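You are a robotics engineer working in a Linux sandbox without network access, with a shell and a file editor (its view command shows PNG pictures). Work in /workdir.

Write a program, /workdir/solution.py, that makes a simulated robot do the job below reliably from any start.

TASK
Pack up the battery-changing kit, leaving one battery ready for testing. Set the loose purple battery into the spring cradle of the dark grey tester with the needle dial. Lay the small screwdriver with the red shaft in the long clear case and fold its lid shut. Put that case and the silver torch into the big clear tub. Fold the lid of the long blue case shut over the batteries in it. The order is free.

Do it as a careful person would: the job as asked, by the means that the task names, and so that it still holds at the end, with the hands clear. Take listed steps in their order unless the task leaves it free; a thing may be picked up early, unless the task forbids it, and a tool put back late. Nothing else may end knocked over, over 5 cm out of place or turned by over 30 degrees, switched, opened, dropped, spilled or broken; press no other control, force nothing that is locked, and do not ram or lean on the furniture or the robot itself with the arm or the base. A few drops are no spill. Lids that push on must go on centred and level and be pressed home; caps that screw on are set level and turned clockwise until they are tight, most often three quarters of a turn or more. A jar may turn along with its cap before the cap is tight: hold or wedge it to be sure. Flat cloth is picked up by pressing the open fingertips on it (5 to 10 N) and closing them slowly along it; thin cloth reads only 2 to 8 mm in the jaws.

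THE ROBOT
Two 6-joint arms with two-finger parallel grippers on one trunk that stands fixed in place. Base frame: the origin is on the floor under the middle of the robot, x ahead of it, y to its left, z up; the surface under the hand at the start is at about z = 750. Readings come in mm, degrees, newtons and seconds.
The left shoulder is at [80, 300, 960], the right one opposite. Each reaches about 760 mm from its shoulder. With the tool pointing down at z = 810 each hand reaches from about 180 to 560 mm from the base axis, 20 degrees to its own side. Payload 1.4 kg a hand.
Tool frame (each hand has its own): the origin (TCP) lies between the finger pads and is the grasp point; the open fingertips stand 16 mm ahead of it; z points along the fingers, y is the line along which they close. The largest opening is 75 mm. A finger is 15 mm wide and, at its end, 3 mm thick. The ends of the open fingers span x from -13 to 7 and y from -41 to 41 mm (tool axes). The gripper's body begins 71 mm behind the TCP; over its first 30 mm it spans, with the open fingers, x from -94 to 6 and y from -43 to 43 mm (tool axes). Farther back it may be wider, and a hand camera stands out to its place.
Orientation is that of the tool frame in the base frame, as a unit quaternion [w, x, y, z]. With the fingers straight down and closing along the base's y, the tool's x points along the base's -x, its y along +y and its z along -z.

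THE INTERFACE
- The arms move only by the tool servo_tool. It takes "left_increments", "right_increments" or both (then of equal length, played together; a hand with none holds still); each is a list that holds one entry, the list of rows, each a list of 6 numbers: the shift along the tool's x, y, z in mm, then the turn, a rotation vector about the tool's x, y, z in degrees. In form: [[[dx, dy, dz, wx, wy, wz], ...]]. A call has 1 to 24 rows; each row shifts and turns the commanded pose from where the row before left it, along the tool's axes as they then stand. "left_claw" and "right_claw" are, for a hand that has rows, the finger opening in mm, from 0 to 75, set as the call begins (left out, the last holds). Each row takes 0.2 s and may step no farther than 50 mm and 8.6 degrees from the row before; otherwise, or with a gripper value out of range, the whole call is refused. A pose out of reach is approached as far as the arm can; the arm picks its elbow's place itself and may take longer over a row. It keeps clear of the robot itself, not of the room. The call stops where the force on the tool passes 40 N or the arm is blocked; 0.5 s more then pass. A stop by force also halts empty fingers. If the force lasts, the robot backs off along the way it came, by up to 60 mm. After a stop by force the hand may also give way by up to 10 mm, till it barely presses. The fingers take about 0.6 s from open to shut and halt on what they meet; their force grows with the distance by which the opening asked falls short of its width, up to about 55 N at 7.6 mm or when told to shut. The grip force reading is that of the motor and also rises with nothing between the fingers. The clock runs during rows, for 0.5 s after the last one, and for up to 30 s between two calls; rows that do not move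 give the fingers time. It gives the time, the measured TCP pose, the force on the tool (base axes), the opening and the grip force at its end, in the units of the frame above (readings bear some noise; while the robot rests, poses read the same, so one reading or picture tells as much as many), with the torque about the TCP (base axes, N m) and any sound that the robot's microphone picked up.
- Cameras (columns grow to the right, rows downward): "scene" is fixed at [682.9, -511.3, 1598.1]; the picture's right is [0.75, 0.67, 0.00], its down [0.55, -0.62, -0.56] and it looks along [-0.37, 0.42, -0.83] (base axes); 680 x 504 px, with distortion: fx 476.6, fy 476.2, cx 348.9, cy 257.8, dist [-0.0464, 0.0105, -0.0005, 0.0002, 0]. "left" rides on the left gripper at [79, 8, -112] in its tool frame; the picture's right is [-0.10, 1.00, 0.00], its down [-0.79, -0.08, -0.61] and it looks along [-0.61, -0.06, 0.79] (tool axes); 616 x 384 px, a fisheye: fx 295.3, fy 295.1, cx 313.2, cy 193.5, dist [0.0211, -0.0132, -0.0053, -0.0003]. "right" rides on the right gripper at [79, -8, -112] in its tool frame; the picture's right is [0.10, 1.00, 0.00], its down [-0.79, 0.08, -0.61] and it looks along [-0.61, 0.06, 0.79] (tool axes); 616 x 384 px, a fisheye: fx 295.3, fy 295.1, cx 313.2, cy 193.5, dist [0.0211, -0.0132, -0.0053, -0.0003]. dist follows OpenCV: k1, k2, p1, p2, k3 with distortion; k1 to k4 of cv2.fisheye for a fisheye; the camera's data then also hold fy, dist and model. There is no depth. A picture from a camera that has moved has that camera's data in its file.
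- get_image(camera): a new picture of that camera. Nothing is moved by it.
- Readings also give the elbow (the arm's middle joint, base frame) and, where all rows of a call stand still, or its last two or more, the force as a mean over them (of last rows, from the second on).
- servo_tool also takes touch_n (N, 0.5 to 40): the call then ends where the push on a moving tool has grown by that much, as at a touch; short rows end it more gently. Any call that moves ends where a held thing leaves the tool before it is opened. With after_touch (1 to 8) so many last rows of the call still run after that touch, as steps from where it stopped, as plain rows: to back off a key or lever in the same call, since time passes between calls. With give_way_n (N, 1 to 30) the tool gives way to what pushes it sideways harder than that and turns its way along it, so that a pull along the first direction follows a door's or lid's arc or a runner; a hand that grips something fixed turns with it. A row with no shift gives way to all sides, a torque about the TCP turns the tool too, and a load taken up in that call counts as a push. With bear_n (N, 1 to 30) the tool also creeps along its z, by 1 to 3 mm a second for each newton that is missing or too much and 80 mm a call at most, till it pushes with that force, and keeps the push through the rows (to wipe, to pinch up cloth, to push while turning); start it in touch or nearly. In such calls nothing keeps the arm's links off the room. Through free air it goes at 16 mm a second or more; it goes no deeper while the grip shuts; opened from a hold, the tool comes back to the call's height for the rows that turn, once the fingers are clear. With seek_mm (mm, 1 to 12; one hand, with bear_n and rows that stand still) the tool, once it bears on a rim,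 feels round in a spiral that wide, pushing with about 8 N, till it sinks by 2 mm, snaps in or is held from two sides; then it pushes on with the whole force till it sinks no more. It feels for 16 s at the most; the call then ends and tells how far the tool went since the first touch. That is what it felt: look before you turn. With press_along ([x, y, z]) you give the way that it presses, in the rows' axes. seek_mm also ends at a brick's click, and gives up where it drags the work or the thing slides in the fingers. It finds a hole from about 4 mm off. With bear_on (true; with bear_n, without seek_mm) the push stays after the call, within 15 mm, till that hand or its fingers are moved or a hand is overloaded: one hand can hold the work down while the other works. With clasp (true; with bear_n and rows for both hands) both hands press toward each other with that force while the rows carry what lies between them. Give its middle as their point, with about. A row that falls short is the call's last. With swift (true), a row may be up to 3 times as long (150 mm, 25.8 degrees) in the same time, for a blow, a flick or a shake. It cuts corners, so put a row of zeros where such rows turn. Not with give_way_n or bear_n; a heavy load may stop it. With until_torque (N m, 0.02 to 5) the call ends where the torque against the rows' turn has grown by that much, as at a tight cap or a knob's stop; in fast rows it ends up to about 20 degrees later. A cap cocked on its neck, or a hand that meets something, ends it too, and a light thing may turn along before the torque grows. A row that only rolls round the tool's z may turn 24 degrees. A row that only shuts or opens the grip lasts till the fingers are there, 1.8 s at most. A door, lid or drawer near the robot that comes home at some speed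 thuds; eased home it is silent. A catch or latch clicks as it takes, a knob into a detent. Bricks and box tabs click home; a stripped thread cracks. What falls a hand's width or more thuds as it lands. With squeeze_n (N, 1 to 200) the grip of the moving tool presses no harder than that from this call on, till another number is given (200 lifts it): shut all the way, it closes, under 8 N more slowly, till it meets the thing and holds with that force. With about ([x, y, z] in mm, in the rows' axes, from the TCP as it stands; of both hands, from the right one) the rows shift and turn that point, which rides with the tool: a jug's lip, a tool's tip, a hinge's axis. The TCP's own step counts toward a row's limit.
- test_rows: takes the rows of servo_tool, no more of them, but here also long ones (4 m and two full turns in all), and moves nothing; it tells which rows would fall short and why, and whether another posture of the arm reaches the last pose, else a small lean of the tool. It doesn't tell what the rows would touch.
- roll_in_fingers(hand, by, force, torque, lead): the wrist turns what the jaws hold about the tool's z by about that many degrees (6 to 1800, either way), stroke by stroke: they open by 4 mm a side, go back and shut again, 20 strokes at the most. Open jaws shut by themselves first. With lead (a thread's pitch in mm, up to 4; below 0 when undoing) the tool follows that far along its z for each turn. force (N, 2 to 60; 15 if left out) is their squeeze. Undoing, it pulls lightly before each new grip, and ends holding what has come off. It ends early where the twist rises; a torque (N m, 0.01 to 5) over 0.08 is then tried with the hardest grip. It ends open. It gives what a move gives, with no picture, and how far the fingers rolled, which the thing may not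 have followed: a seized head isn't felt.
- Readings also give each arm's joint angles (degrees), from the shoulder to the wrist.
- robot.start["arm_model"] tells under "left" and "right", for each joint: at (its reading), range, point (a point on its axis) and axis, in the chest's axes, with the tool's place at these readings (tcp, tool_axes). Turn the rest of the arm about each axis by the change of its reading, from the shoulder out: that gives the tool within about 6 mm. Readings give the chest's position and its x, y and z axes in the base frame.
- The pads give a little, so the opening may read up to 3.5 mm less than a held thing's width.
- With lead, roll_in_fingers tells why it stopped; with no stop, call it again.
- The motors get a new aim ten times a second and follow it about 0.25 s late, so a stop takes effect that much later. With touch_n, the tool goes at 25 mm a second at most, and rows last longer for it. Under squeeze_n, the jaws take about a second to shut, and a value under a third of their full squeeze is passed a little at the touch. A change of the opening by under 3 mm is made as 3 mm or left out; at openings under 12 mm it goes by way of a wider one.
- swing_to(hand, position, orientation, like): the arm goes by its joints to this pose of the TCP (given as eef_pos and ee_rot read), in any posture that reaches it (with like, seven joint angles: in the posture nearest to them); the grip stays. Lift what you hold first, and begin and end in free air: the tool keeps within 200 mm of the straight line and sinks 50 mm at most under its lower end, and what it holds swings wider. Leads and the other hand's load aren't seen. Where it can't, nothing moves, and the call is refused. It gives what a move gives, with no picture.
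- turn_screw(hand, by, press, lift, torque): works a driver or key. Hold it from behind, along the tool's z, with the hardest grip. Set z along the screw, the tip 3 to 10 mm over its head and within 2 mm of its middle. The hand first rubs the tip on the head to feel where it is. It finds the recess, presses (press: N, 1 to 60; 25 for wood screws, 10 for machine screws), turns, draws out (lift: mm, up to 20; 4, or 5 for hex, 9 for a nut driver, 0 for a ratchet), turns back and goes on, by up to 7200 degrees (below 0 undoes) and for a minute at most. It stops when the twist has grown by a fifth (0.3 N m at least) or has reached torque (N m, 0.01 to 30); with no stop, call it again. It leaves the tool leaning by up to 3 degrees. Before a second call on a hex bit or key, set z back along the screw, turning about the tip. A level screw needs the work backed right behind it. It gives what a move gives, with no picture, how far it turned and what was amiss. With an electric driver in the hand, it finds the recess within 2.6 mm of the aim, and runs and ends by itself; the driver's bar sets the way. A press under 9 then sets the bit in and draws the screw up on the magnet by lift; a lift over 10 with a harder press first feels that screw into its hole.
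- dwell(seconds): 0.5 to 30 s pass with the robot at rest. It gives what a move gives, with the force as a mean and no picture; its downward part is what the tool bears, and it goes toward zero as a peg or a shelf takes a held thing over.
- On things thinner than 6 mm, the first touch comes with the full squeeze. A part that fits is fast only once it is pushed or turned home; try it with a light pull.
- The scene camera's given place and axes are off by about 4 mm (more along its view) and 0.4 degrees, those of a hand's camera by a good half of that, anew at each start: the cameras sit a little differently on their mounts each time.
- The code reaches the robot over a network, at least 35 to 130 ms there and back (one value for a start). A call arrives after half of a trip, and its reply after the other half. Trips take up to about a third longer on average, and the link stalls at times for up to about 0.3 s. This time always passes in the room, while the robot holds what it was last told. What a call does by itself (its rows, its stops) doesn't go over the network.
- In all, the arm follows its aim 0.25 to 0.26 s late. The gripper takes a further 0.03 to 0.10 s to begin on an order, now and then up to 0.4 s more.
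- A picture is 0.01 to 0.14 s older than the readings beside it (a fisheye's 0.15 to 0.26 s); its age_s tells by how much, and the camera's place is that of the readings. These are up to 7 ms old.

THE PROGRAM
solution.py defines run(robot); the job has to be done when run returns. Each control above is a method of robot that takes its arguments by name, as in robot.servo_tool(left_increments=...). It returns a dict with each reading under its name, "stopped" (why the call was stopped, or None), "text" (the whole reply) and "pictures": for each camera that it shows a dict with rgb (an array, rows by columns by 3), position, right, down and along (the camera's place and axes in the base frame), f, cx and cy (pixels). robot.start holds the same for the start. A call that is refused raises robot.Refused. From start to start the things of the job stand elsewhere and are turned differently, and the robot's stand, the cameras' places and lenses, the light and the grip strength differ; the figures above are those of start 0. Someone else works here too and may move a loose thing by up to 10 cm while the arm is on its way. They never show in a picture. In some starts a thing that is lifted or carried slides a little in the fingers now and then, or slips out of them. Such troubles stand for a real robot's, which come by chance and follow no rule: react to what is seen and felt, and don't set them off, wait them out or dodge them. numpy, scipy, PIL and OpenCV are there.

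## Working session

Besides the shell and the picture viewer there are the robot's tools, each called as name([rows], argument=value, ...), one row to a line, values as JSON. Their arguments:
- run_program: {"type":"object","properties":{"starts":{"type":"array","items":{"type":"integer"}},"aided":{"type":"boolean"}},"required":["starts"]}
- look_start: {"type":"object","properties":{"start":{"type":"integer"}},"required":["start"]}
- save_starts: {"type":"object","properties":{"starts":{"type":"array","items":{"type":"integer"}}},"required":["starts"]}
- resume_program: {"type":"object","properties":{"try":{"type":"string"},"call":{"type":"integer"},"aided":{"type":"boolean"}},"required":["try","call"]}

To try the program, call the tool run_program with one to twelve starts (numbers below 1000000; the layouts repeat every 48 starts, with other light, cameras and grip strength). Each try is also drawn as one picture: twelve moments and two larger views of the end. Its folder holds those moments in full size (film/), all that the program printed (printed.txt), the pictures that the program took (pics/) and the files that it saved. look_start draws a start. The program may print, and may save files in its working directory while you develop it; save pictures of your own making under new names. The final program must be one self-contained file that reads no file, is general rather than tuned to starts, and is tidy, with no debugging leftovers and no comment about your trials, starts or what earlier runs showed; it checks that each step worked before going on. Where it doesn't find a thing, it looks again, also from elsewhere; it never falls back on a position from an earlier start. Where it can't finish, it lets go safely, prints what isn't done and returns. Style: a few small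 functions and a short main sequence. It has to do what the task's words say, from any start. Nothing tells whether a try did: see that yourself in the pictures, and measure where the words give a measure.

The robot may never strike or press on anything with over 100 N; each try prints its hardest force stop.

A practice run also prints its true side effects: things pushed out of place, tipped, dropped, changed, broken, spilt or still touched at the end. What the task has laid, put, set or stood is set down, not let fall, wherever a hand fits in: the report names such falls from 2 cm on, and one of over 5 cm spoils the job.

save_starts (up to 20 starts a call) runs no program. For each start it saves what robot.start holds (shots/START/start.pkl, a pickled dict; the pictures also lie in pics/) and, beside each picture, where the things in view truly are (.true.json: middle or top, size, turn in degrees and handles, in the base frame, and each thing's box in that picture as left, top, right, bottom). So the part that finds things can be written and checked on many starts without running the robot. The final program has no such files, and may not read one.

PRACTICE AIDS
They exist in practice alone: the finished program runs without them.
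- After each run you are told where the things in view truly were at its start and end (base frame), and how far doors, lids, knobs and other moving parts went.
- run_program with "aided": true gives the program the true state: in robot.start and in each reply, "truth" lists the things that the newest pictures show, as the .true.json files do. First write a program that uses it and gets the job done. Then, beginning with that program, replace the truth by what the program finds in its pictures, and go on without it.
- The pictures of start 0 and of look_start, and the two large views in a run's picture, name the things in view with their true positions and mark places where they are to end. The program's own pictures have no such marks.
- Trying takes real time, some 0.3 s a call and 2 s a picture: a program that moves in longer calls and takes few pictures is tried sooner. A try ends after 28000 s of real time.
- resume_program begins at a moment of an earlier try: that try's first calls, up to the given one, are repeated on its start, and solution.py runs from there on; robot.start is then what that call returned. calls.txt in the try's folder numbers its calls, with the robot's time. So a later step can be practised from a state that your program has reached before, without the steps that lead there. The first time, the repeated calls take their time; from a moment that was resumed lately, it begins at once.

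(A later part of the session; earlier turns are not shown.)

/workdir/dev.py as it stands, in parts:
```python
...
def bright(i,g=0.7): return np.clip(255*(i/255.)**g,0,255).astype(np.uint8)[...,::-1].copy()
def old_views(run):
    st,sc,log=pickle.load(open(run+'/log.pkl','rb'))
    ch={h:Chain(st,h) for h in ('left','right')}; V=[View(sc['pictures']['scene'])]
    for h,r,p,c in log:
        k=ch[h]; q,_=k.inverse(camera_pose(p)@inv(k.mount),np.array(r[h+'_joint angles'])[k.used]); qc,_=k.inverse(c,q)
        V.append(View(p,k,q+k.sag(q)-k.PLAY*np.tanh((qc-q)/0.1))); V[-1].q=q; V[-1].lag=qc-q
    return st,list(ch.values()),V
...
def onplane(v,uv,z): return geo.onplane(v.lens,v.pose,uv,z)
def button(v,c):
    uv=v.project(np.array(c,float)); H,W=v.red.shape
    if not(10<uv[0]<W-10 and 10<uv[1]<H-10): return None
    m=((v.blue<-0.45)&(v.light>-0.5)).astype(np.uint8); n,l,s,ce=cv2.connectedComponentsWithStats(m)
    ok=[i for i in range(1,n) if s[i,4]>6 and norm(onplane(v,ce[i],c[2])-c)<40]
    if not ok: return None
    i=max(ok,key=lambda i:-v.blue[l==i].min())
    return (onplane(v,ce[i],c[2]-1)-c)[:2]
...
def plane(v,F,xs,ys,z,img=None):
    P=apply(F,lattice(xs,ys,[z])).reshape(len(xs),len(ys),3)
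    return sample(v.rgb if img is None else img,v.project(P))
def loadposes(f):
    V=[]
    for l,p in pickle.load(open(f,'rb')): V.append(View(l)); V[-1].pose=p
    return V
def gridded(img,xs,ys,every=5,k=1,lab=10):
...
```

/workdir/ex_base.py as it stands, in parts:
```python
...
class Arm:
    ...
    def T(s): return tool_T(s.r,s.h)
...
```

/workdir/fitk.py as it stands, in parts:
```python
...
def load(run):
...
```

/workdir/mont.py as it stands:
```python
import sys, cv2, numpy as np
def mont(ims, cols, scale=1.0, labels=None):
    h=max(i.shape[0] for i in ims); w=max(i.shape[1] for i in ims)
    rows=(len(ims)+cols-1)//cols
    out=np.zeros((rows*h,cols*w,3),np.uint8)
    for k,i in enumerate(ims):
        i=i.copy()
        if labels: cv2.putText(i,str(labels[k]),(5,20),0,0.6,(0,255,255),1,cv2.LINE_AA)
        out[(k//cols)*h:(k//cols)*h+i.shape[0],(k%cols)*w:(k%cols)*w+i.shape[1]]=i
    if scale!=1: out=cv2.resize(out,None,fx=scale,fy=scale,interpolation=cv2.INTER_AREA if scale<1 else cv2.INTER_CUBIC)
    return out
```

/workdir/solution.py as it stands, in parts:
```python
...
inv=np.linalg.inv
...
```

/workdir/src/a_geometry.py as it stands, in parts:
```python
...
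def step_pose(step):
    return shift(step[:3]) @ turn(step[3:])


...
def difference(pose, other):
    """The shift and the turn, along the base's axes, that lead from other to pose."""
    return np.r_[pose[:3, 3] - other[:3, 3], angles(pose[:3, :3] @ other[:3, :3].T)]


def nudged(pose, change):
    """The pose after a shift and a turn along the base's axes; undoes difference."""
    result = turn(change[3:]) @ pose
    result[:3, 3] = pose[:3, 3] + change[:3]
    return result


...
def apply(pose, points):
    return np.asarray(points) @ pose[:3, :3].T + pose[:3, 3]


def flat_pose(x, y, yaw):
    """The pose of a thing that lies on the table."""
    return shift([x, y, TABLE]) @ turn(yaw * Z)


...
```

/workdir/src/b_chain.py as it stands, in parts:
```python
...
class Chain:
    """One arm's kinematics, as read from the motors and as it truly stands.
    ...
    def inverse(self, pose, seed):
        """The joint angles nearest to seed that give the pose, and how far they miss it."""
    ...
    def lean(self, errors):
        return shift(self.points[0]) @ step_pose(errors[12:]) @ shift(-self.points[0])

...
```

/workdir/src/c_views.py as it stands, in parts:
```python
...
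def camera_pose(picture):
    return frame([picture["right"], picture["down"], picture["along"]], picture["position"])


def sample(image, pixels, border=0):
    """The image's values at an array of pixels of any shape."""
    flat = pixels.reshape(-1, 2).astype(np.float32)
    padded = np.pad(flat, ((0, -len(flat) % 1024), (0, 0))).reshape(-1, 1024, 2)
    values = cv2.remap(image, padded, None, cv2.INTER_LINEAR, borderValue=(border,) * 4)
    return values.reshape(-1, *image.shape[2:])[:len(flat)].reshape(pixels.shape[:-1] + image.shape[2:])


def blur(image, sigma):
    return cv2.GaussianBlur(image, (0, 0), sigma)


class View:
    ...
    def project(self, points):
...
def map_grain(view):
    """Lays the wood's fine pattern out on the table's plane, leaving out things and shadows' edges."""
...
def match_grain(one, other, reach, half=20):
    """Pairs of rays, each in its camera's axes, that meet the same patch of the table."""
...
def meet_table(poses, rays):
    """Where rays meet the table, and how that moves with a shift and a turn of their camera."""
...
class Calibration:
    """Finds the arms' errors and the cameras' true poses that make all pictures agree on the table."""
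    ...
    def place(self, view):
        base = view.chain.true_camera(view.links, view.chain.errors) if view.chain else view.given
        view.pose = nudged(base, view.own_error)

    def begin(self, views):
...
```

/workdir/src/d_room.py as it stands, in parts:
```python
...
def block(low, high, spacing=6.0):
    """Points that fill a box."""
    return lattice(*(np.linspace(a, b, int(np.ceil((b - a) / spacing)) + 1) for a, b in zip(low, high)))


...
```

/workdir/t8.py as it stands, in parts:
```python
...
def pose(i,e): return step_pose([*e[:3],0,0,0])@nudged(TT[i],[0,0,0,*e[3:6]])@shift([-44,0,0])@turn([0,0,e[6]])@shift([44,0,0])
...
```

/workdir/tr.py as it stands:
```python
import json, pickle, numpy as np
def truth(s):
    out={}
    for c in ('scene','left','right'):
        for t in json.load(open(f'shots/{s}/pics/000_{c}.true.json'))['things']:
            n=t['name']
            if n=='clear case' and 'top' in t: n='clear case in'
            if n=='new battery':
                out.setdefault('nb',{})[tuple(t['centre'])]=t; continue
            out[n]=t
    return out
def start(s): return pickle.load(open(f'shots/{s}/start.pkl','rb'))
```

```bash
cd /workdir; cat > t14.py <<'E'
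from dev import *
import warnings; warnings.simplefilter('ignore')
parts={'bat purple':('doubtful battery',(-20,-3,7),(-4,3,7)),'bat other':('doubtful battery',(12,-3,7),(20,3,7)),
'sd -':('small screwdriver',(-50,-3,7),(-25,3,7)),'sd +':('small screwdriver',(25,-1,7),(50,1,7)),
'clear base':('clear case',(-90,-22,10),(90,15,10)),'clear lid':('clear case',(-90,43,50),(90,45,75)),'clear edge':('clear case',(-90,44,86),(90,45,86)),
'blue base':('blue case',(-20,-25,10),(80,20,10)),'blue lid':('blue case',(-90,42,50),(90,43,80)),
'tub floor':('clear plastic tub',(-50,-50,7),(50,50,7)),'torch':('torch',(-70,-8,20),(70,8,20)),'near case':('clear case',(-90,-70,0),(90,-55,0)),'notebook':('notebook',(-50,-50,12),(50,50,12))}
D={s:loadposes(f'p005_{s}.pkl') for s in (0,7,12)}
for name,(n,lo,hi) in parts.items():
    o=[]
    for s,V in D.items():
        t=truth(s).get(n)
        if not t: continue
        F=flat_pose(*t['centre'][:2],t['yaw']); b=truth(s)['test button']['centre']
        ds=[d for v in V if (d:=button(v,np.array([b[0],b[1],777.]))) is not None]; F[:2,3]+=np.median(ds,0)
        P=apply(F,block(lo,hi,3)); vals=[]
        for v in V[1:]:
            uv=v.project(P); ok=(uv[:,1]>5)&(uv[:,1]<160)&(uv[:,0]>70)&(uv[:,0]<550)
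            if norm(v.pose[:3,3]-F[:3,3])<450: vals.append(np.stack([sample(c,uv[ok]) for c in (v.red,v.blue,v.light)],1) if ok.any() else np.zeros((0,3)))
        vals=np.vstack(vals)
        if len(vals): o.append(np.percentile(vals,[10,50,90],axis=0).T.ravel())
    print(name); print(np.array(o))
ims=[]
for s,i in ((0,5),(7,9),(12,14),(12,0)):
    v=D[s][i]; ims.append(bright(v.rgb)); 
    for c in (v.blue,v.red+0.5): ims.append(cv2.cvtColor(np.clip(c*255+40,0,255).astype(np.uint8),cv2.COLOR_GRAY2BGR))
cv2.imwrite('v/a1.png',mont(ims,3,0.75))
E
python t14.py
```

```text
bat purple
[[ 0.15  0.21  0.31  0.72  0.8   0.92 -0.64 -0.27 -0.07]
 [ 0.06  0.12  0.23  0.6   0.67  0.83 -0.71 -0.32 -0.03]
 [ 0.08  0.15  0.22  0.62  0.74  0.83 -0.53 -0.15  0.12]]
bat other
[[-0.1  -0.09 -0.08  0.29  0.31  0.32  0.24  0.51  0.62]
 [-0.12 -0.1  -0.06  0.23  0.3   0.32 -0.49  0.05  0.39]
 [-0.12 -0.1   0.04  0.31  0.35  0.49 -0.16  0.27  0.44]]
sd -
[[-0.1  -0.05 -0.02  0.21  0.26  0.32 -0.21 -0.    0.14]
 [-0.1  -0.06 -0.02  0.21  0.27  0.32 -0.1   0.03  0.14]
 [-0.1  -0.05 -0.03  0.25  0.28  0.32 -0.17  0.02  0.12]]
sd +
[[ 0.36  0.63  0.76  0.01  0.12  0.18 -0.93 -0.5  -0.22]
 [ 0.59  0.77  0.95  0.07  0.13  0.19 -1.02 -0.7  -0.43]
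 [ 0.51  0.67  0.83  0.05  0.1   0.14 -0.93 -0.65 -0.44]]
clear base
[[-0.08 -0.05 -0.04  0.18  0.2   0.27 -0.08  0.12  0.19]
 [-0.08 -0.05 -0.04  0.17  0.21  0.28 -0.02  0.1   0.19]
 [-0.1  -0.06 -0.05  0.21  0.24  0.33 -0.02  0.05  0.15]]
clear lid
[[-0.09 -0.05 -0.03  0.15  0.2   0.32 -0.12 -0.    0.26]
 [-0.08 -0.06 -0.04  0.19  0.24  0.3  -0.04  0.06  0.21]
 [-0.1  -0.07 -0.02  0.12  0.28  0.34 -0.01  0.1   0.25]]
clear edge
[[-0.1  -0.08 -0.06  0.23  0.29  0.34  0.1   0.19  0.32]
 [-0.1  -0.08 -0.07  0.25  0.29  0.34  0.08  0.22  0.31]
 [-0.11 -0.09 -0.07  0.25  0.32  0.36  0.14  0.26  0.37]]
blue base
[[-0.32 -0.3  -0.25  0.36  0.38  0.4  -0.19 -0.13  0.08]
 [-0.31 -0.28 -0.26  0.31  0.34  0.38 -0.16 -0.07  0.  ]
 [-0.33 -0.3  -0.29  0.35  0.37  0.4  -0.16 -0.08 -0.02]]
blue lid
[[-0.48 -0.44 -0.35  0.39  0.43  0.48 -0.31 -0.21 -0.14]
 [-0.53 -0.42 -0.36  0.35  0.4   0.58 -0.36 -0.24 -0.17]
 [-0.61 -0.45 -0.41  0.39  0.45  0.64 -0.31 -0.24 -0.14]]
tub floor
[[-0.22 -0.15 -0.13  0.28  0.31  0.41 -0.17 -0.02  0.08]
 [-0.2  -0.14 -0.12  0.26  0.29  0.39 -0.23 -0.08  0.01]
 [-0.22 -0.16 -0.14  0.29  0.32  0.41 -0.16 -0.    0.1 ]]
torch
[[-0.14 -0.12 -0.1   0.33  0.35  0.38 -0.29  0.25  0.86]
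 [-0.14 -0.12 -0.1   0.31  0.34  0.37 -0.2   0.2   0.83]
 [-0.15 -0.12 -0.1   0.33  0.36  0.38 -0.28  0.25  0.84]]
near case
[[-0.01 -0.    0.01 -0.03  0.01  0.04 -0.02  0.09  0.19]
 [-0.02  0.    0.02 -0.04 -0.01  0.03 -0.45  0.02  0.1 ]
 [-0.08  0.01  0.03 -0.09 -0.05  0.2  -0.16 -0.05  0.08]]
notebook
[[-0.51 -0.49 -0.46  0.87  0.89  0.92 -0.44 -0.31 -0.27]
 [-0.52 -0.49 -0.46  0.86  0.89  0.94 -0.44 -0.33 -0.25]]
```

View /workdir/v/a1.png

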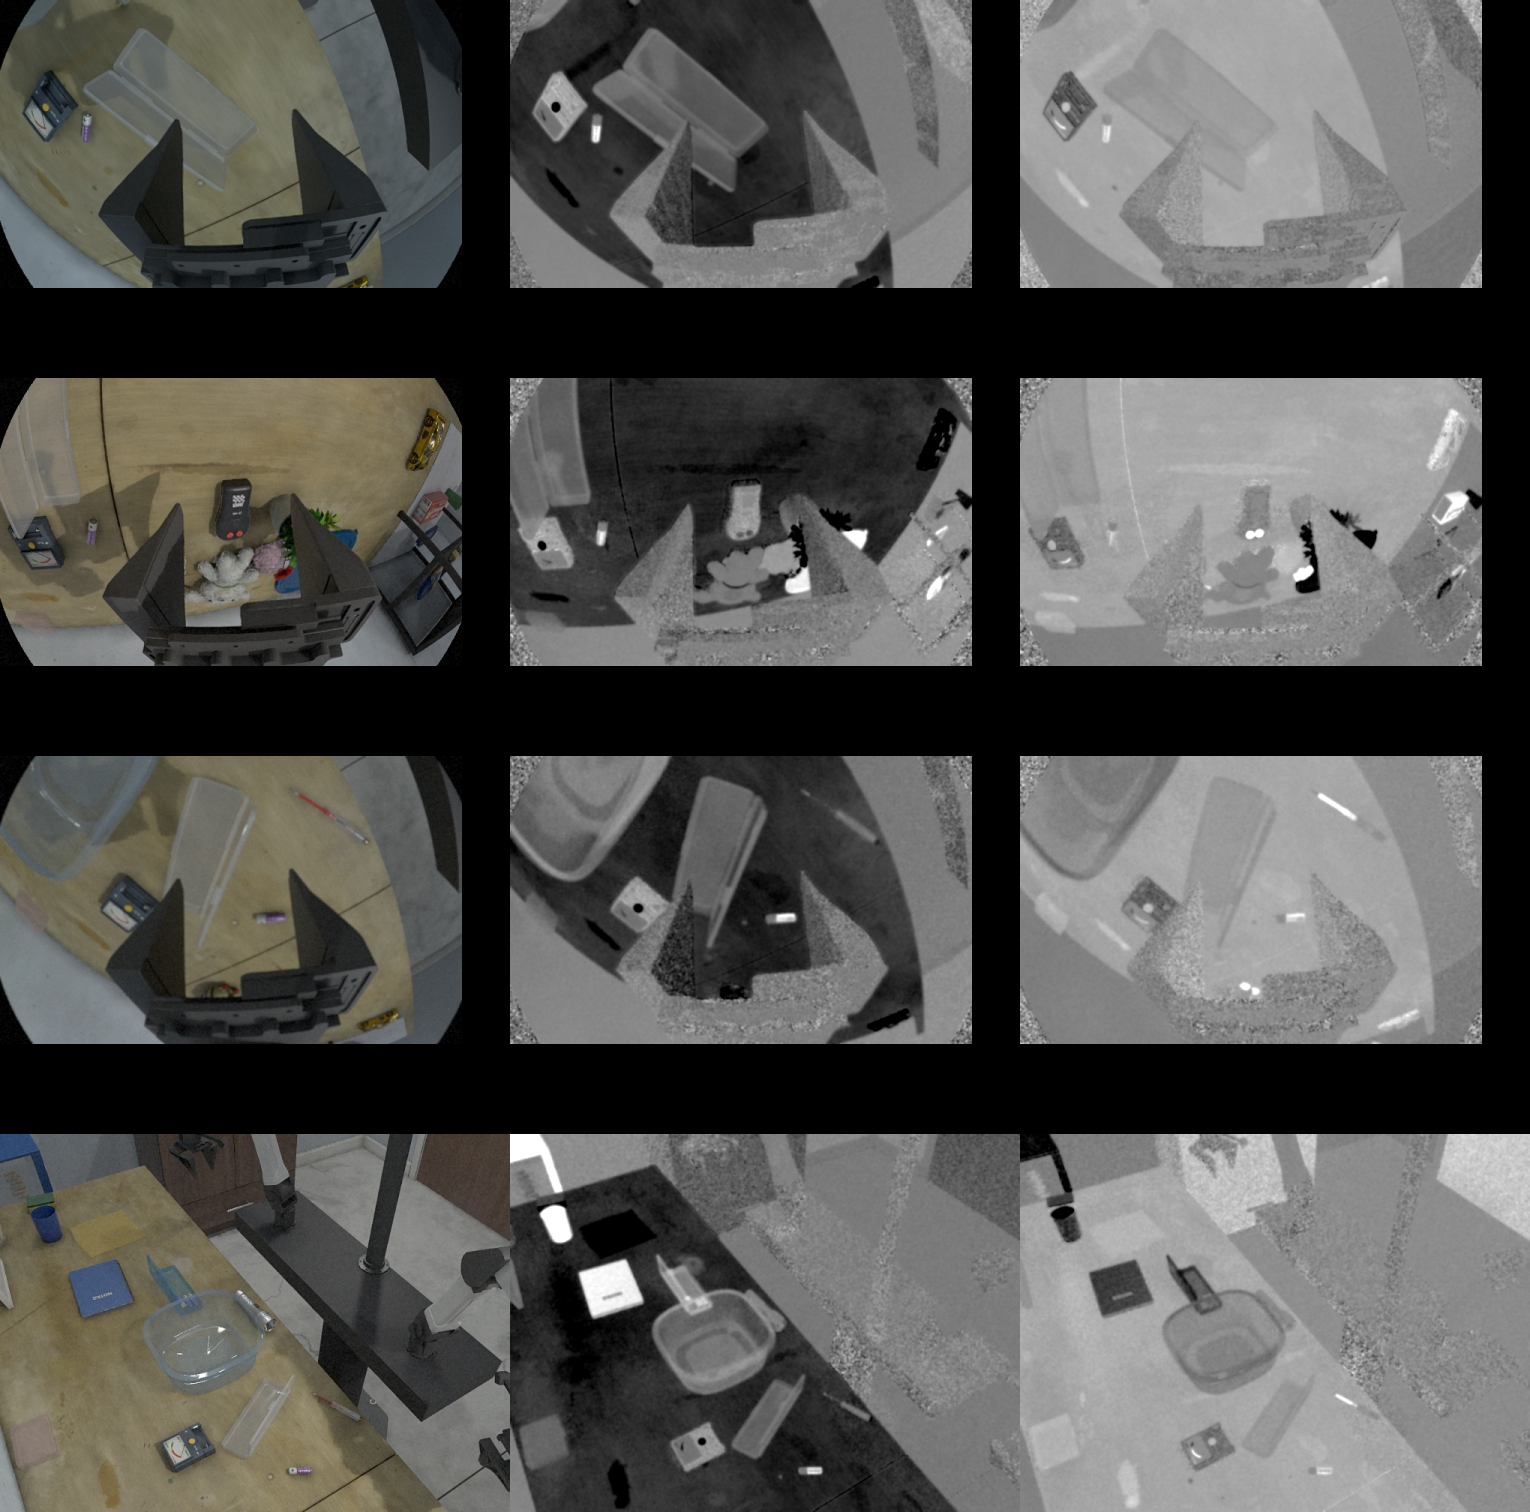

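```bash
cd /workdir; cat > t15.py <<'E'
from dev import *
def ref(p):
    logs=np.log(blur(np.asarray(p['rgb'],np.float32),1.0)+3); red,blue=logs[...,0]-logs[...,1],logs[...,2]-logs[...,1]
    wood=(blue<-0.25)&(red>-0.1)&(logs[...,1]>3); return np.array([np.median(red[wood]),np.median(blue[wood]),np.median(logs[...,1][wood]),wood.mean()])
for s in (0,7,12):
    L=pickle.load(open(f'p005_{s}.pkl','rb')); R=np.array([ref(l) for l,p in L]); print(s,R[0],R[1:37].mean(0),R[1:37].std(0),R[37:].mean(0),R[37:].std(0))
for c in ('scene','left','right'):
    R=np.array([ref(start(s)['pictures'][c]) for s in range(60)]); print(c); print(np.percentile(R,[0,10,50,90,100],axis=0))
E
python t15.py; python - <<'E'
import sys; sys.path.insert(0,'/workdir')
from dev import *
V=loadposes('/workdir/p006.pkl')
F=None
t=truth(15); print(t['torch'])
ims=[]
xs=np.arange(-40,40,0.25); ys=np.arange(-100,100,0.25)
F=flat_pose(*t['torch']['centre'][:2],t['torch']['yaw']-90)
for i in (27,29): ims.append(gridded(bright(plane(V[i],F,xs,ys,19)),xs,ys,5,1,10))
F=flat_pose(*t['small screwdriver']['centre'][:2],t['small screwdriver']['yaw']-90)
for i in (15,17): ims.append(gridded(bright(plane(V[i],F,xs,ys,6)),xs,ys,5,1,10))
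F=flat_pose(*t['doubtful battery']['centre'][:2],t['doubtful battery']['yaw']-90)
for i in (12,13): ims.append(gridded(bright(plane(V[i],F,xs/2,ys/2,7)),xs/2,ys/2,5,1,10))
cv2.imwrite('/workdir/v/a1.png',mont(ims,2))
E
```

```text
0 [ 0.11 -0.32  4.43  0.36] [ 0.   -0.3   4.46  0.32] [0.   0.01 0.05 0.06] [ 0.11 -0.34  4.3   0.25] [0.   0.02 0.07 0.07]
7 [ 0.06 -0.31  4.3   0.27] [ 0.12 -0.36  4.44  0.36] [0.   0.01 0.05 0.09] [ 0.1  -0.36  4.36  0.34] [0.01 0.02 0.07 0.08]
12 [ 0.1  -0.35  4.42  0.39] [ 0.08 -0.33  4.3   0.33] [0.   0.01 0.07 0.11] [ 0.05 -0.31  4.28  0.24] [0.   0.02 0.06 0.08]
scene
[[ 0.02 -0.37  4.24  0.2 ]
 [ 0.05 -0.34  4.28  0.26]
 [ 0.07 -0.32  4.4   0.34]
 [ 0.11 -0.3   4.49  0.37]
 [ 0.16 -0.29  4.61  0.4 ]]
left
[[-0.01 -0.43  4.27  0.3 ]
 [ 0.05 -0.38  4.31  0.43]
 [ 0.07 -0.35  4.41  0.52]
 [ 0.11 -0.32  4.54  0.6 ]
 [ 0.15 -0.3   4.63  0.65]]
right
[[ 0.01 -0.39  4.02  0.17]
 [ 0.05 -0.37  4.16  0.29]
 [ 0.08 -0.34  4.27  0.39]
 [ 0.11 -0.31  4.38  0.47]
 [ 0.15 -0.3   4.45  0.53]]
{'name': 'torch', 'centre': [240.0, -206.0, 772.0], 'size': [167.0, 44.0, 44.0], 'yaw': -90.0, 'tilt': 0, 'foot_top_z': [750.0, 794.0], 'handles': [[239.0, -183.0, 768.0]], 'box': [341, -118, 558, -2]}
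```

View /workdir/v/a1.png

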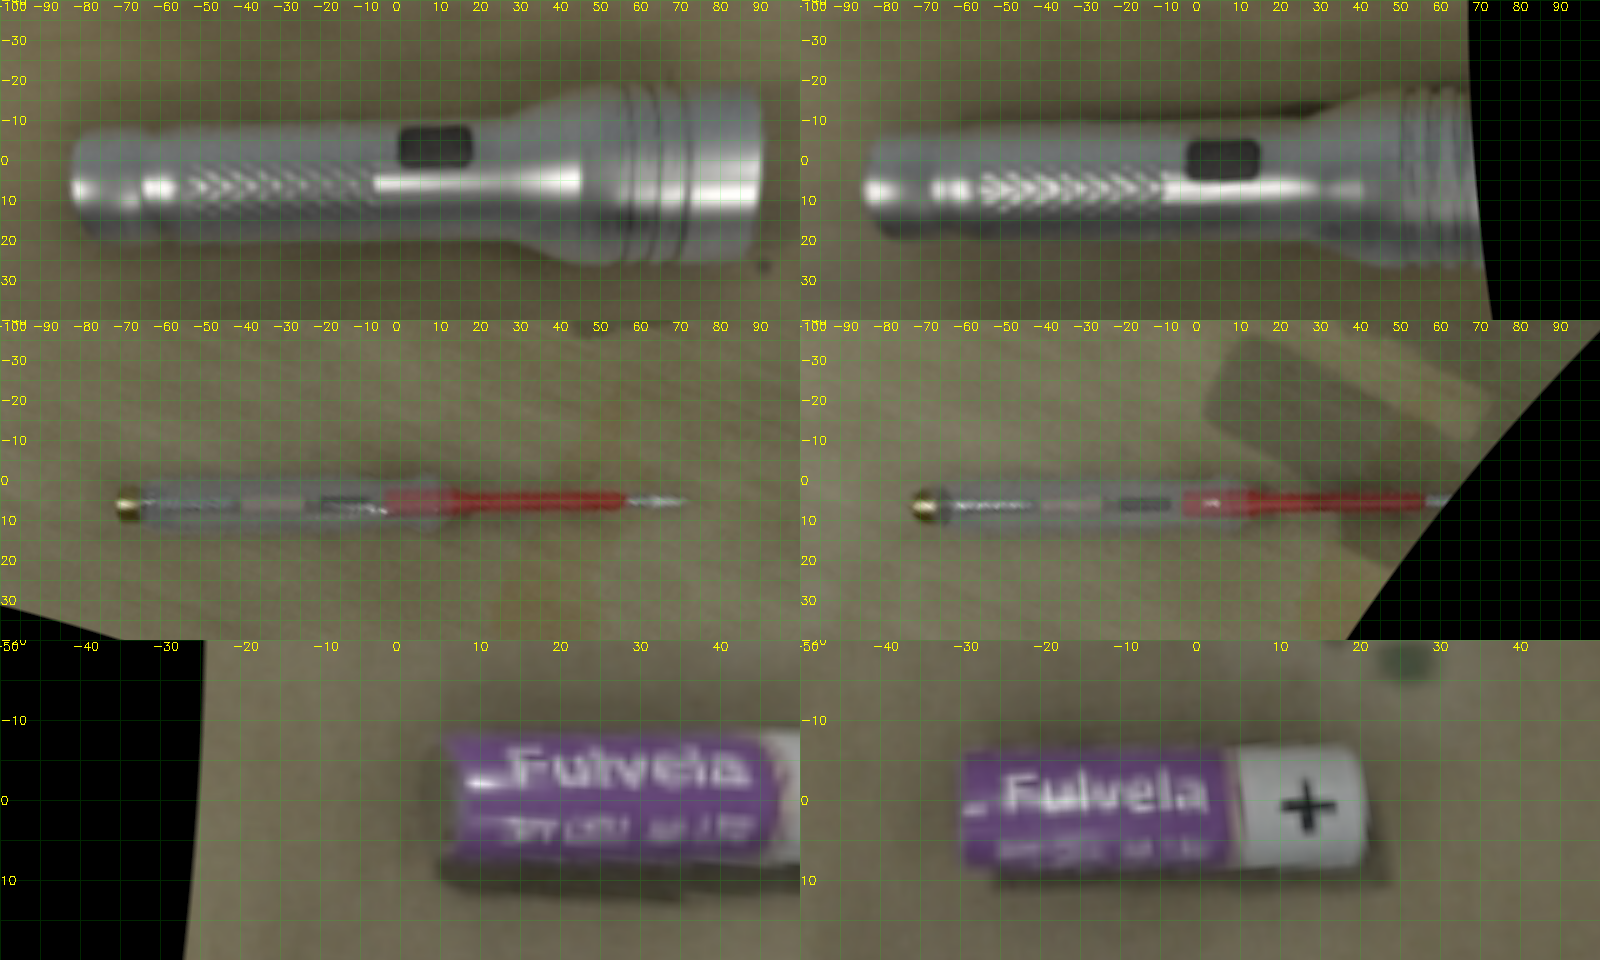

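```bash
cd /workdir; cat > t16.py <<'E'
from dev import *
V=loadposes('p006.pkl'); t=truth(15); print(t['doubtful battery']['centre'],t['test button']['centre'])
for i,v in enumerate(V):
    m=((v.blue>0.55)&(v.red>0.08)&(v.light>-0.9)).astype(np.uint8); n,l,s,ce=cv2.connectedComponentsWithStats(m)
    o=[(int(s[j,4]),*np.round(onplane(v,ce[j],757)[:2])) for j in range(1,n) if s[j,4]>12 and norm(onplane(v,ce[j],757)[:2]-[590,290])<120]
    print(i,np.array(o).ravel(),button(v,np.array([*t['test button']['centre'][:2],777.])))
E
python t16.py | head -22; tail -30 runs/006_start15/printed.txt | cut -c1-200
```

```text
[583.0, 297.0, 757.0] [578.0, 74.0, 773.0]
0 [ 50. 569. 294.] None
1 [179. 573. 299.] [-5.62 -0.98]
2 [160. 579. 304.] [-5.64 -1.43]
3 [] [-9.57 -0.47]
4 [] [-9.07 -0.65]
5 [] [-9.53 -0.39]
6 [] [-9.72 -0.1 ]
7 [] [-10.26  -0.18]
8 [] [-9.47 -1.31]
9 [116. 575. 304.] [-9.4  -1.51]
10 [ 96. 573. 306.] [-9.95 -1.64]
11 [] [-9.53 -1.95]
12 [769. 609. 297.] [ 26.69 -24.64]
13 [665. 570. 296.] [-9.57  1.98]
14 [479. 570. 296.] None
15 [] [-10.33  -1.41]
16 [] [-10.78  -0.41]
17 [ 54. 583. 298.] [-10.31  -1.49]
18 [] None
19 [] [-10.58   0.12]
20 [] [-9.67 -1.29]
-4 [-3.69 -3.3  -3.09 -3.87 -3.44 -3.77] [-1.4, -0.3, -4.0]
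0 [-0.14 -0.43 -0.66 -0.29 -0.35 -0.29] [6.6, 0.0, 1.4]
0.2 [ 0.13 -0.29 -0.11  0.13  0.02  0.1 ] [-9.1, 1.7, -0.6]
0.4 [ 0.26 -0.2   0.5   0.34  0.21  0.45] [-11.3, 2.0, -0.6]
0.6 [ 0.48 -0.22  0.68  0.43  0.53  0.45] [-1.1, 1.0, 1.1]
0.8 [0.59 0.07 1.23 0.23 0.65 0.54] [-9.8, 1.7, -1.5]
1.0 [0.64 0.14 1.26 0.55 0.62 0.53] [-4.9, 2.6, 0.6]
0.6 [0.54 0.05 1.34 0.45 0.52 0.44] [-5.9, 1.9, -0.6]
0.2 [0.28 0.06 0.64 0.35 0.42 0.36] [-6.8, 0.7, -1.5]
0 [ 0.14  0.17 -0.12 -0.02  0.49  0.26] [4.7, -2.4, 1.0]
-0.2 [-0.01  0.12 -0.01 -0.07  0.12 -0.06] [-5.1, 0.1, -1.4]
-0.4 [-0.2   0.02 -0.53 -0.31 -0.14 -0.13] [6.6, -0.1, 0.3]
-0.6 [-0.47 -0.12 -0.18 -0.95 -0.53 -0.56] [7.5, -1.1, 0.7]
-0.8 [-0.74 -0.21  0.04 -1.09 -0.61 -0.65] [3.2, -1.0, -2.0]
-1 [-0.85 -0.39 -0.18 -1.54 -0.61 -0.77] [-2.6, -0.4, -1.5]
-4 [-3.83 -3.8  -2.71 -3.89 -3.66 -3.58] [7.3, -1.0, 0.1]
0 [-0.23 -1.44  1.53 -1.36 -0.32 -0.3 ] [-4.7, 2.2, 1.1]
4 [4.17 2.86 4.76 3.43 3.86 4.23] [-2.8, 2.1, 0.7]
0 [ 0.02  1.24 -0.8   1.02  0.34  0.37] [-5.6, 0.4, -2.3]
n 2 [-0.2  -1.69  0.45 -0.21 -0.31 -0.52]
n 2 [0.18 0.92 0.1  0.82 0.2  0.48]
n 6 [-0.28 -0.71  0.09 -0.42 -0.3  -0.25]
n 6 [0.03 0.78 0.61 0.34 0.1  0.44]
n 6 [-0.26 -1.26  0.38 -0.77 -0.39 -0.31]
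n 6 [0.4  1.06 0.57 0.16 0.32 0.34]
no 0 10
no 0 15
no -40 25
no 0 10
no 110 20
```

```bash
cd /workdir; cat > t16.py <<'E'
from dev import *
for run in ('006_start15','005_start0','005_start7','005_start12'):
  st,sc,log=pickle.load(open(f'runs/{run}/log.pkl','rb'))[:3]
  for i,(h,r,p,c) in enumerate(log):
    k=Chain(st,h); T=camera_pose(p)@inv(k.mount); d=norm(T[:3,3]-r[h+'_eef_pos']); e=difference(T,c)
    if d>0.8 or norm(e[:3])>14 or r['stopped'] or (run[:3]=='006' and i in(10,11,12)): print(run,i+1,'pic-vs-reading %.1f'%d,'vs cmd',e,r['stopped'],p.get('age_s'),r['t'],r[h+'_contact_force'],r[h+'_joint angles'])
E
python t16.py; grep -n "def run" -A45 runs/006_start15/solution.py | cut -c1-220
```

```text
006_start15 3 pic-vs-reading 0.6 vs cmd [16.8  -3.53 23.04 -3.76 -3.92  2.08] None 0.194 84.2 [-1.8, 2.7, 3.7] [33.9, 64.1, 0.0, 45.1, 49.1, 100.8, -55.4]
006_start15 8 pic-vs-reading 1.2 vs cmd [-1.69 -0.36 -6.92  0.44  0.74 -0.6 ] None 0.186 95.3 [6.2, -2.7, -0.4] [19.7, 61.2, 0.0, 51.1, 49.5, 96.6, 68.0]
006_start15 9 pic-vs-reading 1.4 vs cmd [-0.63  0.53 -5.49  0.5   0.95 -0.49] None 0.189 97.3 [4.0, -1.8, -1.6] [19.5, 47.3, 0.0, 81.7, 33.1, 96.6, 107.9]
006_start15 10 pic-vs-reading 1.4 vs cmd [ 0.5   2.32  3.12 -0.29  0.17 -0.26] None 0.184 98.9 [-5.7, 3.3, -0.6] [24.5, 52.1, 0.0, 68.9, 50.1, 118.5, 112.0]
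006_start15 11 pic-vs-reading 1.4 vs cmd [0.78 0.36 0.27 0.42 0.04 0.13] None 0.199 100.5 [1.2, -1.3, -0.3] [22.3, 52.1, 0.0, 74.5, 30.2, 99.6, 110.4]
006_start15 12 pic-vs-reading 0.2 vs cmd [ 0.79  0.53  3.74  0.01 -0.21  0.12] None 0.197 104.9 [-6.2, 0.7, 0.3] [0.2, 69.4, 0.0, 20.4, 70.0, 90.0, 0.3]
006_start15 13 pic-vs-reading 0.4 vs cmd [ 0.84  1.33 -4.1  -0.09  0.26  0.53] None 0.197 107.9 [10.5, -0.7, 0.0] [8.2, 60.7, 0.0, 38.5, 71.1, 90.8, -71.4]
006_start15 14 pic-vs-reading 0.8 vs cmd [-1.65 -0.89 -2.43  0.25  0.8  -0.34] None 0.173 112.9 [-1.9, -0.9, -1.6] [-7.5, 59.6, 0.0, 40.2, 71.0, 89.5, 72.2]
006_start15 17 pic-vs-reading 1.1 vs cmd [ 2.6  -1.88 -0.7   0.22  0.44 -0.59] None 0.205 124.0 [2.8, -1.4, -0.6] [25.9, 8.3, 0.0, 120.5, 51.7, 90.0, 105.3]
006_start15 19 pic-vs-reading 0.8 vs cmd [ 0.13  2.08 -3.24  0.39  0.82  0.44] None 0.194 130.0 [2.8, -1.4, -0.4] [29.0, 38.7, 0.0, 77.6, 64.7, 90.0, -50.5]
006_start15 20 pic-vs-reading 0.8 vs cmd [-1.   -1.61 -2.81  0.02  0.56 -0.69] None 0.184 135.1 [3.7, -1.3, -0.7] [9.9, 27.3, 0.0, 95.5, 57.7, 89.9, 89.2]
006_start15 23 pic-vs-reading 1.0 vs cmd [ 1.86 -2.9  -6.54  0.44  0.1  -0.27] None 0.19 146.9 [1.7, -1.8, -0.9] [40.6, 47.5, 0.0, 55.8, 57.2, 88.5, 80.5]
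006_start15 28 pic-vs-reading 0.8 vs cmd [ 0.09 -0.22 -0.86 -0.11  0.11  0.49] None 0.224 166.6 [1.5, 0.9, 0.1] [7.0, -10.3, 0.0, 135.0, 55.4, 90.1, 76.5]
005_start0 13 pic-vs-reading 0.8 vs cmd [ 1.97  0.57 -1.75  0.34 -0.06 -0.48] None 0.233 32.8 [3.1, -0.9, 0.2] [12.8, 4.8, 0.0, 118.0, 59.6, 70.9, 69.6]
005_start0 15 pic-vs-reading 1.1 vs cmd [ 0.14 -1.3  -2.3  -0.63 -0.01 -0.27] None 0.257 37.5 [3.4, 0.4, 0.2] [-14.6, 14.0, 0.0, 98.4, 72.8, 112.9, 99.0]
005_start0 19 pic-vs-reading 1.1 vs cmd [ 0.22  0.33 -3.5  -0.54  0.67  0.22] None 0.225 46.8 [4.8, -2.2, 0.1] [26.2, 48.8, 0.0, 58.8, 56.5, 114.6, -35.4]
005_start0 20 pic-vs-reading 1.0 vs cmd [-0.23  1.72 -2.46  0.38  0.27  0.36] None 0.23 49.0 [-2.0, 1.3, -1.7] [29.6, 47.9, 0.0, 52.6, 80.7, 90.6, -62.9]
005_start0 21 pic-vs-reading 1.7 vs cmd [-1.09 -1.19 -6.24  0.54  0.67  0.29] None 0.249 51.0 [4.4, -2.8, -0.7] [23.9, 39.2, 0.0, 71.9, 49.4, 72.2, -92.9]
005_start0 22 pic-vs-reading 1.3 vs cmd [ 1.47 -1.67 -3.75 -0.48  0.1  -0.22] None 0.234 53.1 [4.8, -2.2, 0.6] [24.1, 36.4, 0.0, 72.7, 68.8, 89.0, -67.8]
005_start0 25 pic-vs-reading 0.8 vs cmd [-0.36  1.28 -4.94  0.38  0.72 -0.03] None 0.234 59.4 [-4.7, 3.4, -3.6] [26.9, 31.9, 0.0, 70.4, 54.2, 86.3, 12.7]
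005_start0 27 pic-vs-reading 1.2 vs cmd [ 1.3   1.01 -2.42  0.5   0.33  0.29] None 0.248 63.6 [4.8, -2.0, 1.4] [30.5, 24.3, 0.0, 82.3, 57.8, 96.0, -24.6]
005_start0 32 pic-vs-reading 1.3 vs cmd [-1.28  0.37  0.07  0.4  -0.05 -0.01] None 0.242 75.1 [-3.8, -1.2, -1.3] [-5.0, 11.7, 0.0, 101.5, 64.2, 68.7, -58.7]
005_start0 33 pic-vs-reading 1.4 vs cmd [-3.34 -1.52  1.35 -0.26  0.18  0.03] None 0.227 76.9 [-4.1, -1.0, -0.6] [-7.4, 18.8, 0.0, 94.2, 52.2, 77.7, -76.3]
005_start0 35 pic-vs-reading 0.8 vs cmd [-0.17 -0.23 -1.28 -0.33  0.47  0.44] None 0.25 83.5 [0.2, -0.4, -0.5] [30.9, -4.6, 0.0, 118.1, 57.8, 100.7, -71.1]
005_start0 36 pic-vs-reading 1.7 vs cmd [-1.15  1.9   3.3  -0.24 -0.08  0.53] None 0.225 85.9 [-5.0, 3.8, 0.0] [38.8, 34.2, 0.0, 82.1, 34.5, 97.1, -87.4]
005_start0 41 pic-vs-reading 0.9 vs cmd [ 0.5   0.05 -4.24 -0.02  0.6  -0.32] None 0.183 102.4 [4.3, 0.1, 0.5] [6.3, 9.6, 0.0, 105.1, 43.6, 96.4, 86.8]
005_start0 50 pic-vs-reading 1.1 vs cmd [-1.67 -0.81 -0.82  0.33  0.08 -0.34] None 0.181 122.2 [-4.0, -1.0, -0.7] [12.4, 18.0, 0.0, 99.2, 59.5, 111.4, -52.2]
005_start7 12 pic-vs-reading 0.8 vs cmd [-0.46  0.36 -1.3   0.41  0.86  0.6 ] None 0.187 33.0 [4.5, -0.6, 1.2] [10.9, 15.1, 0.0, 97.4, 52.4, 65.5, -17.9]
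005_start7 29 pic-vs-reading 1.0 vs cmd [-0.08 -2.1   2.54 -0.32 -0.49 -0.09] None 0.196 72.2 [0.1, -0.5, 0.1] [10.6, 39.5, 0.0, 62.9, 71.6, 93.7, 89.4]
005_start7 40 pic-vs-reading 1.2 vs cmd [-0.83 -0.35  3.94 -0.44 -0.22  0.33] None 0.199 101.8 [2.5, -1.7, 1.0] [-25.4, 49.1, 0.0, 54.6, 71.8, 78.4, 80.1]
005_start7 53 pic-vs-reading 0.3 vs cmd [22.34  1.32 -9.53  0.51 -4.6  -0.06] None 0.187 132.3 [6.9, 0.0, -1.0] [0.7, 60.0, 0.0, 30.1, 76.7, 113.5, 5.2]
005_start12 2 pic-vs-reading 1.0 vs cmd [-1.09 -0.55 -1.38 -0.06 -0.14  0.42] None 0.177 12.3 [-2.8, 0.9, -1.3] [-25.9, 2.5, 0.0, 113.2, 56.2, 111.0, 15.5]
005_start12 6 pic-vs-reading 0.9 vs cmd [-2.22 -0.99  0.47  0.36  0.44  0.37] None 0.193 20.0 [-3.4, -0.9, -0.3] [-26.7, 24.0, 0.0, 81.5, 81.3, 65.4, -59.9]
005_start12 12 pic-vs-reading 0.9 vs cmd [ 1.8  -2.24 -3.61  0.6   0.65  0.38] None 0.164 33.7 [4.6, -0.3, 1.0] [11.3, 15.5, 0.0, 97.4, 51.7, 65.8, -17.8]
005_start12 13 pic-vs-reading 0.8 vs cmd [-0.93  2.12 -0.03 -0.03  0.12 -0.28] None 0.171 36.1 [-5.4, 1.4, -1.1] [17.8, 26.4, 0.0, 88.5, 47.7, 96.8, 27.0]
005_start12 14 pic-vs-reading 0.9 vs cmd [ 2.53  0.26 -3.09  0.65  0.06 -0.38] None 0.184 38.7 [3.4, -1.5, 0.0] [8.1, 18.8, 0.0, 95.6, 66.1, 88.0, 63.6]
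005_start12 18 pic-vs-reading 1.0 vs cmd [-0.62  1.59 -0.36 -0.12  0.66  0.09] None 0.177 48.7 [-2.6, 4.4, -1.1] [60.4, 21.3, 0.0, 89.4, 59.5, 103.0, -47.9]
005_start12 20 pic-vs-reading 1.1 vs cmd [ 2.99  0.34 -0.78  0.13 -0.22  0.19] None 0.185 52.5 [2.1, -2.4, -0.1] [40.1, 25.9, 0.0, 83.6, 48.4, 79.9, -66.4]
005_start12 22 pic-vs-reading 0.9 vs cmd [ 2.09 -0.55 -4.66  0.38  0.38 -0.33] None 0.173 56.6 [4.5, -1.8, 0.4] [20.3, 20.5, 0.0, 87.4, 61.0, 93.0, -76.2]
005_start12 28 pic-vs-reading 1.2 vs cmd [ 2.28 -0.91 -5.   -0.48  0.56  0.16] None 0.183 71.2 [5.4, 1.3, 1.4] [-21.4, 23.9, 0.0, 83.8, 56.1, 89.9, 61.0]
005_start12 35 pic-vs-reading 2.6 vs cmd [ 0.6  -0.1   1.14  0.74 -0.3  -0.09] None 0.191 89.7 [-3.9, -0.2, 0.6] [3.0, 64.4, 0.0, 23.4, 77.4, 67.3, 54.9]
005_start12 36 pic-vs-reading 2.4 vs cmd [-4.36 -0.74 -8.64 -0.31  1.39  0.06] None 0.185 91.7 [-7.9, -0.8, -2.4] [-1.6, 53.6, 0.0, 46.0, 55.4, 86.3, 48.5]
005_start12 37 pic-vs-reading 0.9 vs cmd [-0.3  -3.67  0.66 -0.19  0.45  0.17] None 0.22 98.3 [1.0, -3.4, 1.0] [-53.4, 6.9, 0.0, 110.2, 61.8, 66.9, 36.8]
112:def run(robot):
113-    L=Arm(robot,'left'); R=Arm(robot,'right'); tr=robot.start['truth']; log=[]
114-    def goq(A,q,n=1,rest=0): A.go(A.k.fk(q),rest=rest) if n==1 else A.go(A.k.fk(q),step=np.linalg.norm(A.k.fk(q)[:3,3]-A.cmd[:3,3])/n+1e-6,rest=rest)
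115-    for T in (T_(down(0),[400,300,930]),T_(down(-80,25,0),[620,250,880])):
116-        go_joint(L,T); q0=L.k.ik(T,L.q)[0]; print('posture',q0)
117-        for d in [-4,0,0.2,0.4,0.6,0.8,1.0,0.6,0.2,0,-0.2,-0.4,-0.6,-0.8,-1,-4,0,4,0]:
118-            goq(L,q0+d*np.array([1,1,1,1,1,1]))
119-            print(d,L.k.ik(L.T,L.q)[0]-q0,L.r['left_contact_force'])
120-        for n in (2,6,6):
121-            for d in (-4,0,4,0):
122-                goq(L,q0+d,n)
123-                if d==0: print('n',n,L.k.ik(L.T,L.q)[0]-q0)
124-    def shot(A):
125-        r=robot.get_image(camera=A.h); log.append((A.h,strip(A.r),r['pictures'][A.h],A.cmd.copy()))
126-    go_joint(R,T_(down(-70),[180,-600,930]))
127-    scene=robot.get_image(camera='scene')
128-    c=np.array(thing(tr,'tester cradle','top')['top'])
129-    go_joint(L,T_(down(0,10,0),c+[-40,40,150])); shot(L)
130-    for yaw,tilt,tw,off in [(0,10,0,[10,0,60]),(0,15,0,[50,0,50]),(0,30,0,[60,0,60]),(-40,25,-10,[40,-20,55]),(-90,20,0,[0,-30,45]),(-90,30,-50,[0,-50,50]),(-110,20,0,[-10,-30,45]),(-90,25,0,[30,0,45]),(-90,10,0,[-40
131-        T=T_(down(yaw,tilt,tw),c+off); q,e=L.k.ik(T,L.q)
132-        if e>1: print('no',yaw,tilt); continue
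133-        go_joint(L,T); shot(L)
134-    L.go(T_(np.eye(3),[0,0,100])@L.cmd)
135-    for n in ('doubtful battery','small screwdriver','clear case'):
136-        c=np.array(thing(tr,n)['centre'],float); c[2]=750
137-        for yaw,h in ((0,120),(-80,125),(80,125)):
138-            p=c+Rv([0,0,yaw])@[30,0,h]; az=np.degrees(np.arctan2(p[1]-300,p[0]-60))
139-            for tilt in (0,10,20,30):
140-                T=T_(down(yaw,tilt,az),p); q,e=L.k.ik(T,L.q)
141-                if e<1: go_joint(L,T); shot(L); break
142-    go_joint(L,T_(down(0),[400,300,930]))
143-    c=np.array(thing(tr,'clear plastic tub')['centre'],float); c[2]=750
144-    for off,yaw in (([0,140,170],-90),([0,0,170],-90),([-100,0,170],-30),([0,0,170],-20),([-60,60,170],40)):
145-        p=c+off; az=np.degrees(np.arctan2(p[1]-300,p[0]-60))
146-        for tilt in (0,10,20,30):
147-            T=T_(down(yaw,tilt,az),p); q,e=L.k.ik(T,L.q)
148-            if e<1: go_joint(L,T); shot(L); break
149-    go_joint(L,T_(down(0),[400,300,930]))
150-    for n in ('blue case','torch'):
151-        c=np.array(thing(tr,n)['centre'],float); c[2]=750
152-        for yaw,h in ((0,140),(-70,140),(90,140)):
153-            p=c+Rv([0,0,yaw])@[30,0,h]; az=np.degrees(np.arctan2(p[1]+300,p[0]-60))
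154-            for tilt in (0,10,20,30):
155-                T=T_(down(yaw,tilt,az),p); q,e=R.k.ik(T,R.q)
156-                if e<1: go_joint(R,T); shot(R); break
157-    pickle.dump((strip(robot.start),scene,log),open('log.pkl','wb'))
```

```bash
cd /workdir; cat > t16.py <<'E'
from dev import *
st,ch,V=old_views('runs/006_start15'); t=truth(15)
C=Calibration(ch); C.begin([V[i] for i in (0,1,13,14,15,16,17,18,19,20,21,23,24,25,26,27,28,29)])
v=V[12]; C.place(v); print(v.q,v.lag,ch[0].errors); b=np.array([*t['test button']['centre'][:2],777.])
print('given',v.given[:3,3],v.given[:3,2]); print('pred',v.pose[:3,3],v.pose[:3,2],button(v,b)); C.add(v); print(v.own_error,button(v,b),[len(m) for k,m in C.matches.items() if k[0]==len(C.views)-1])
print(button(V[13],b),button(V[1],b))
E
python t16.py
```

```text
[ 0.23 70.22 18.59 71.   90.03  0.34] [ 0.05 -1.45  3.75 -2.1  -0.04 -0.06] [-0.69  0.55 -0.57  2.16 -2.11  2.27 -1.62 -0.3  -1.89  0.16  0.15  0.1   3.76  1.51 -2.29  0.04 -1.17  0.01]
given [500.3 305.9 952.4] [ 0.84 -0.06 -0.53]
pred [494.09 304.65 954.76] [ 0.82 -0.05 -0.57] [ 26.85 -23.8 ]
[0. 0. 0. 0. 0. 0.] [ 26.86 -23.8 ] [0, 0, 0, 0, 0, 0]
[-9.59  2.63] [-5.6  -0.36]
```

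```bash
cd /workdir; cat >> t16.py <<'E'
k=ch[0]
for reach in (60,30,12):
    map_grain(v); rays=[];tg=[]
    for w in C.views[:-1]:
        m=match_grain(v,w,reach)
        if len(m): rays.append(m[:,0]); tg.append(meet_table(np.tile(w.pose,(len(m),1,1)),m[:,1])[0])
    rays=np.vstack(rays);tg=np.vstack(tg)
    r=least_squares(lambda e:(meet_table(np.tile(nudged(v.pose,e),(len(rays),1,1)),rays)[0]-tg).ravel(),np.zeros(6),loss='cauchy',f_scale=reach/8)
    v.pose=nudged(v.pose,r.x); print(len(rays),r.x,np.median(abs(r.fun)),button(v,b))
T=inv(k.lean(k.errors))@v.pose@inv(k.mount@step_pose(k.errors[6:12])); q,e=k.inverse(T,v.q); print(q-k.errors[:6]-k.sag(q),e,'read',v.q,'prev',V[11].q)
E
python t16.py | tail -4; grep -n -B1 -A4 " 10[0-5]\.[0-9] s" runs/006_start15/calls.txt | head -20
```

```text
113 [-15.25  -4.31 -13.17   0.24   3.53   0.39] 0.9677212533245836 [-9.18  1.58]
278 [ 1.56  1.66  0.63 -0.29  0.51 -0.25] 0.3275126201840237 [-9.54  0.64]
285 [-0.05  0.16  0.01 -0.03 -0.   -0.02] 0.29142042271354285 [-9.58  0.52]
[ 0.41 64.4  34.51 65.05 90.08  0.71] 0.00039725962749731974 read [ 0.23 70.22 18.59 71.   90.03  0.34] prev [ 22.23  52.36  73.97  30.52  99.59 110.29]
86-86 98.9 s get_image
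87:87 100.5 s servo_tool
88:88 100.5 s get_image
89:89 101.7 s servo_tool
90:90 104.9 s servo_tool
91:91 104.9 s get_image
92-92 107.9 s servo_tool
93-93 107.9 s get_image
94-94 112.9 s servo_tool
95-95 113.0 s get_image
```

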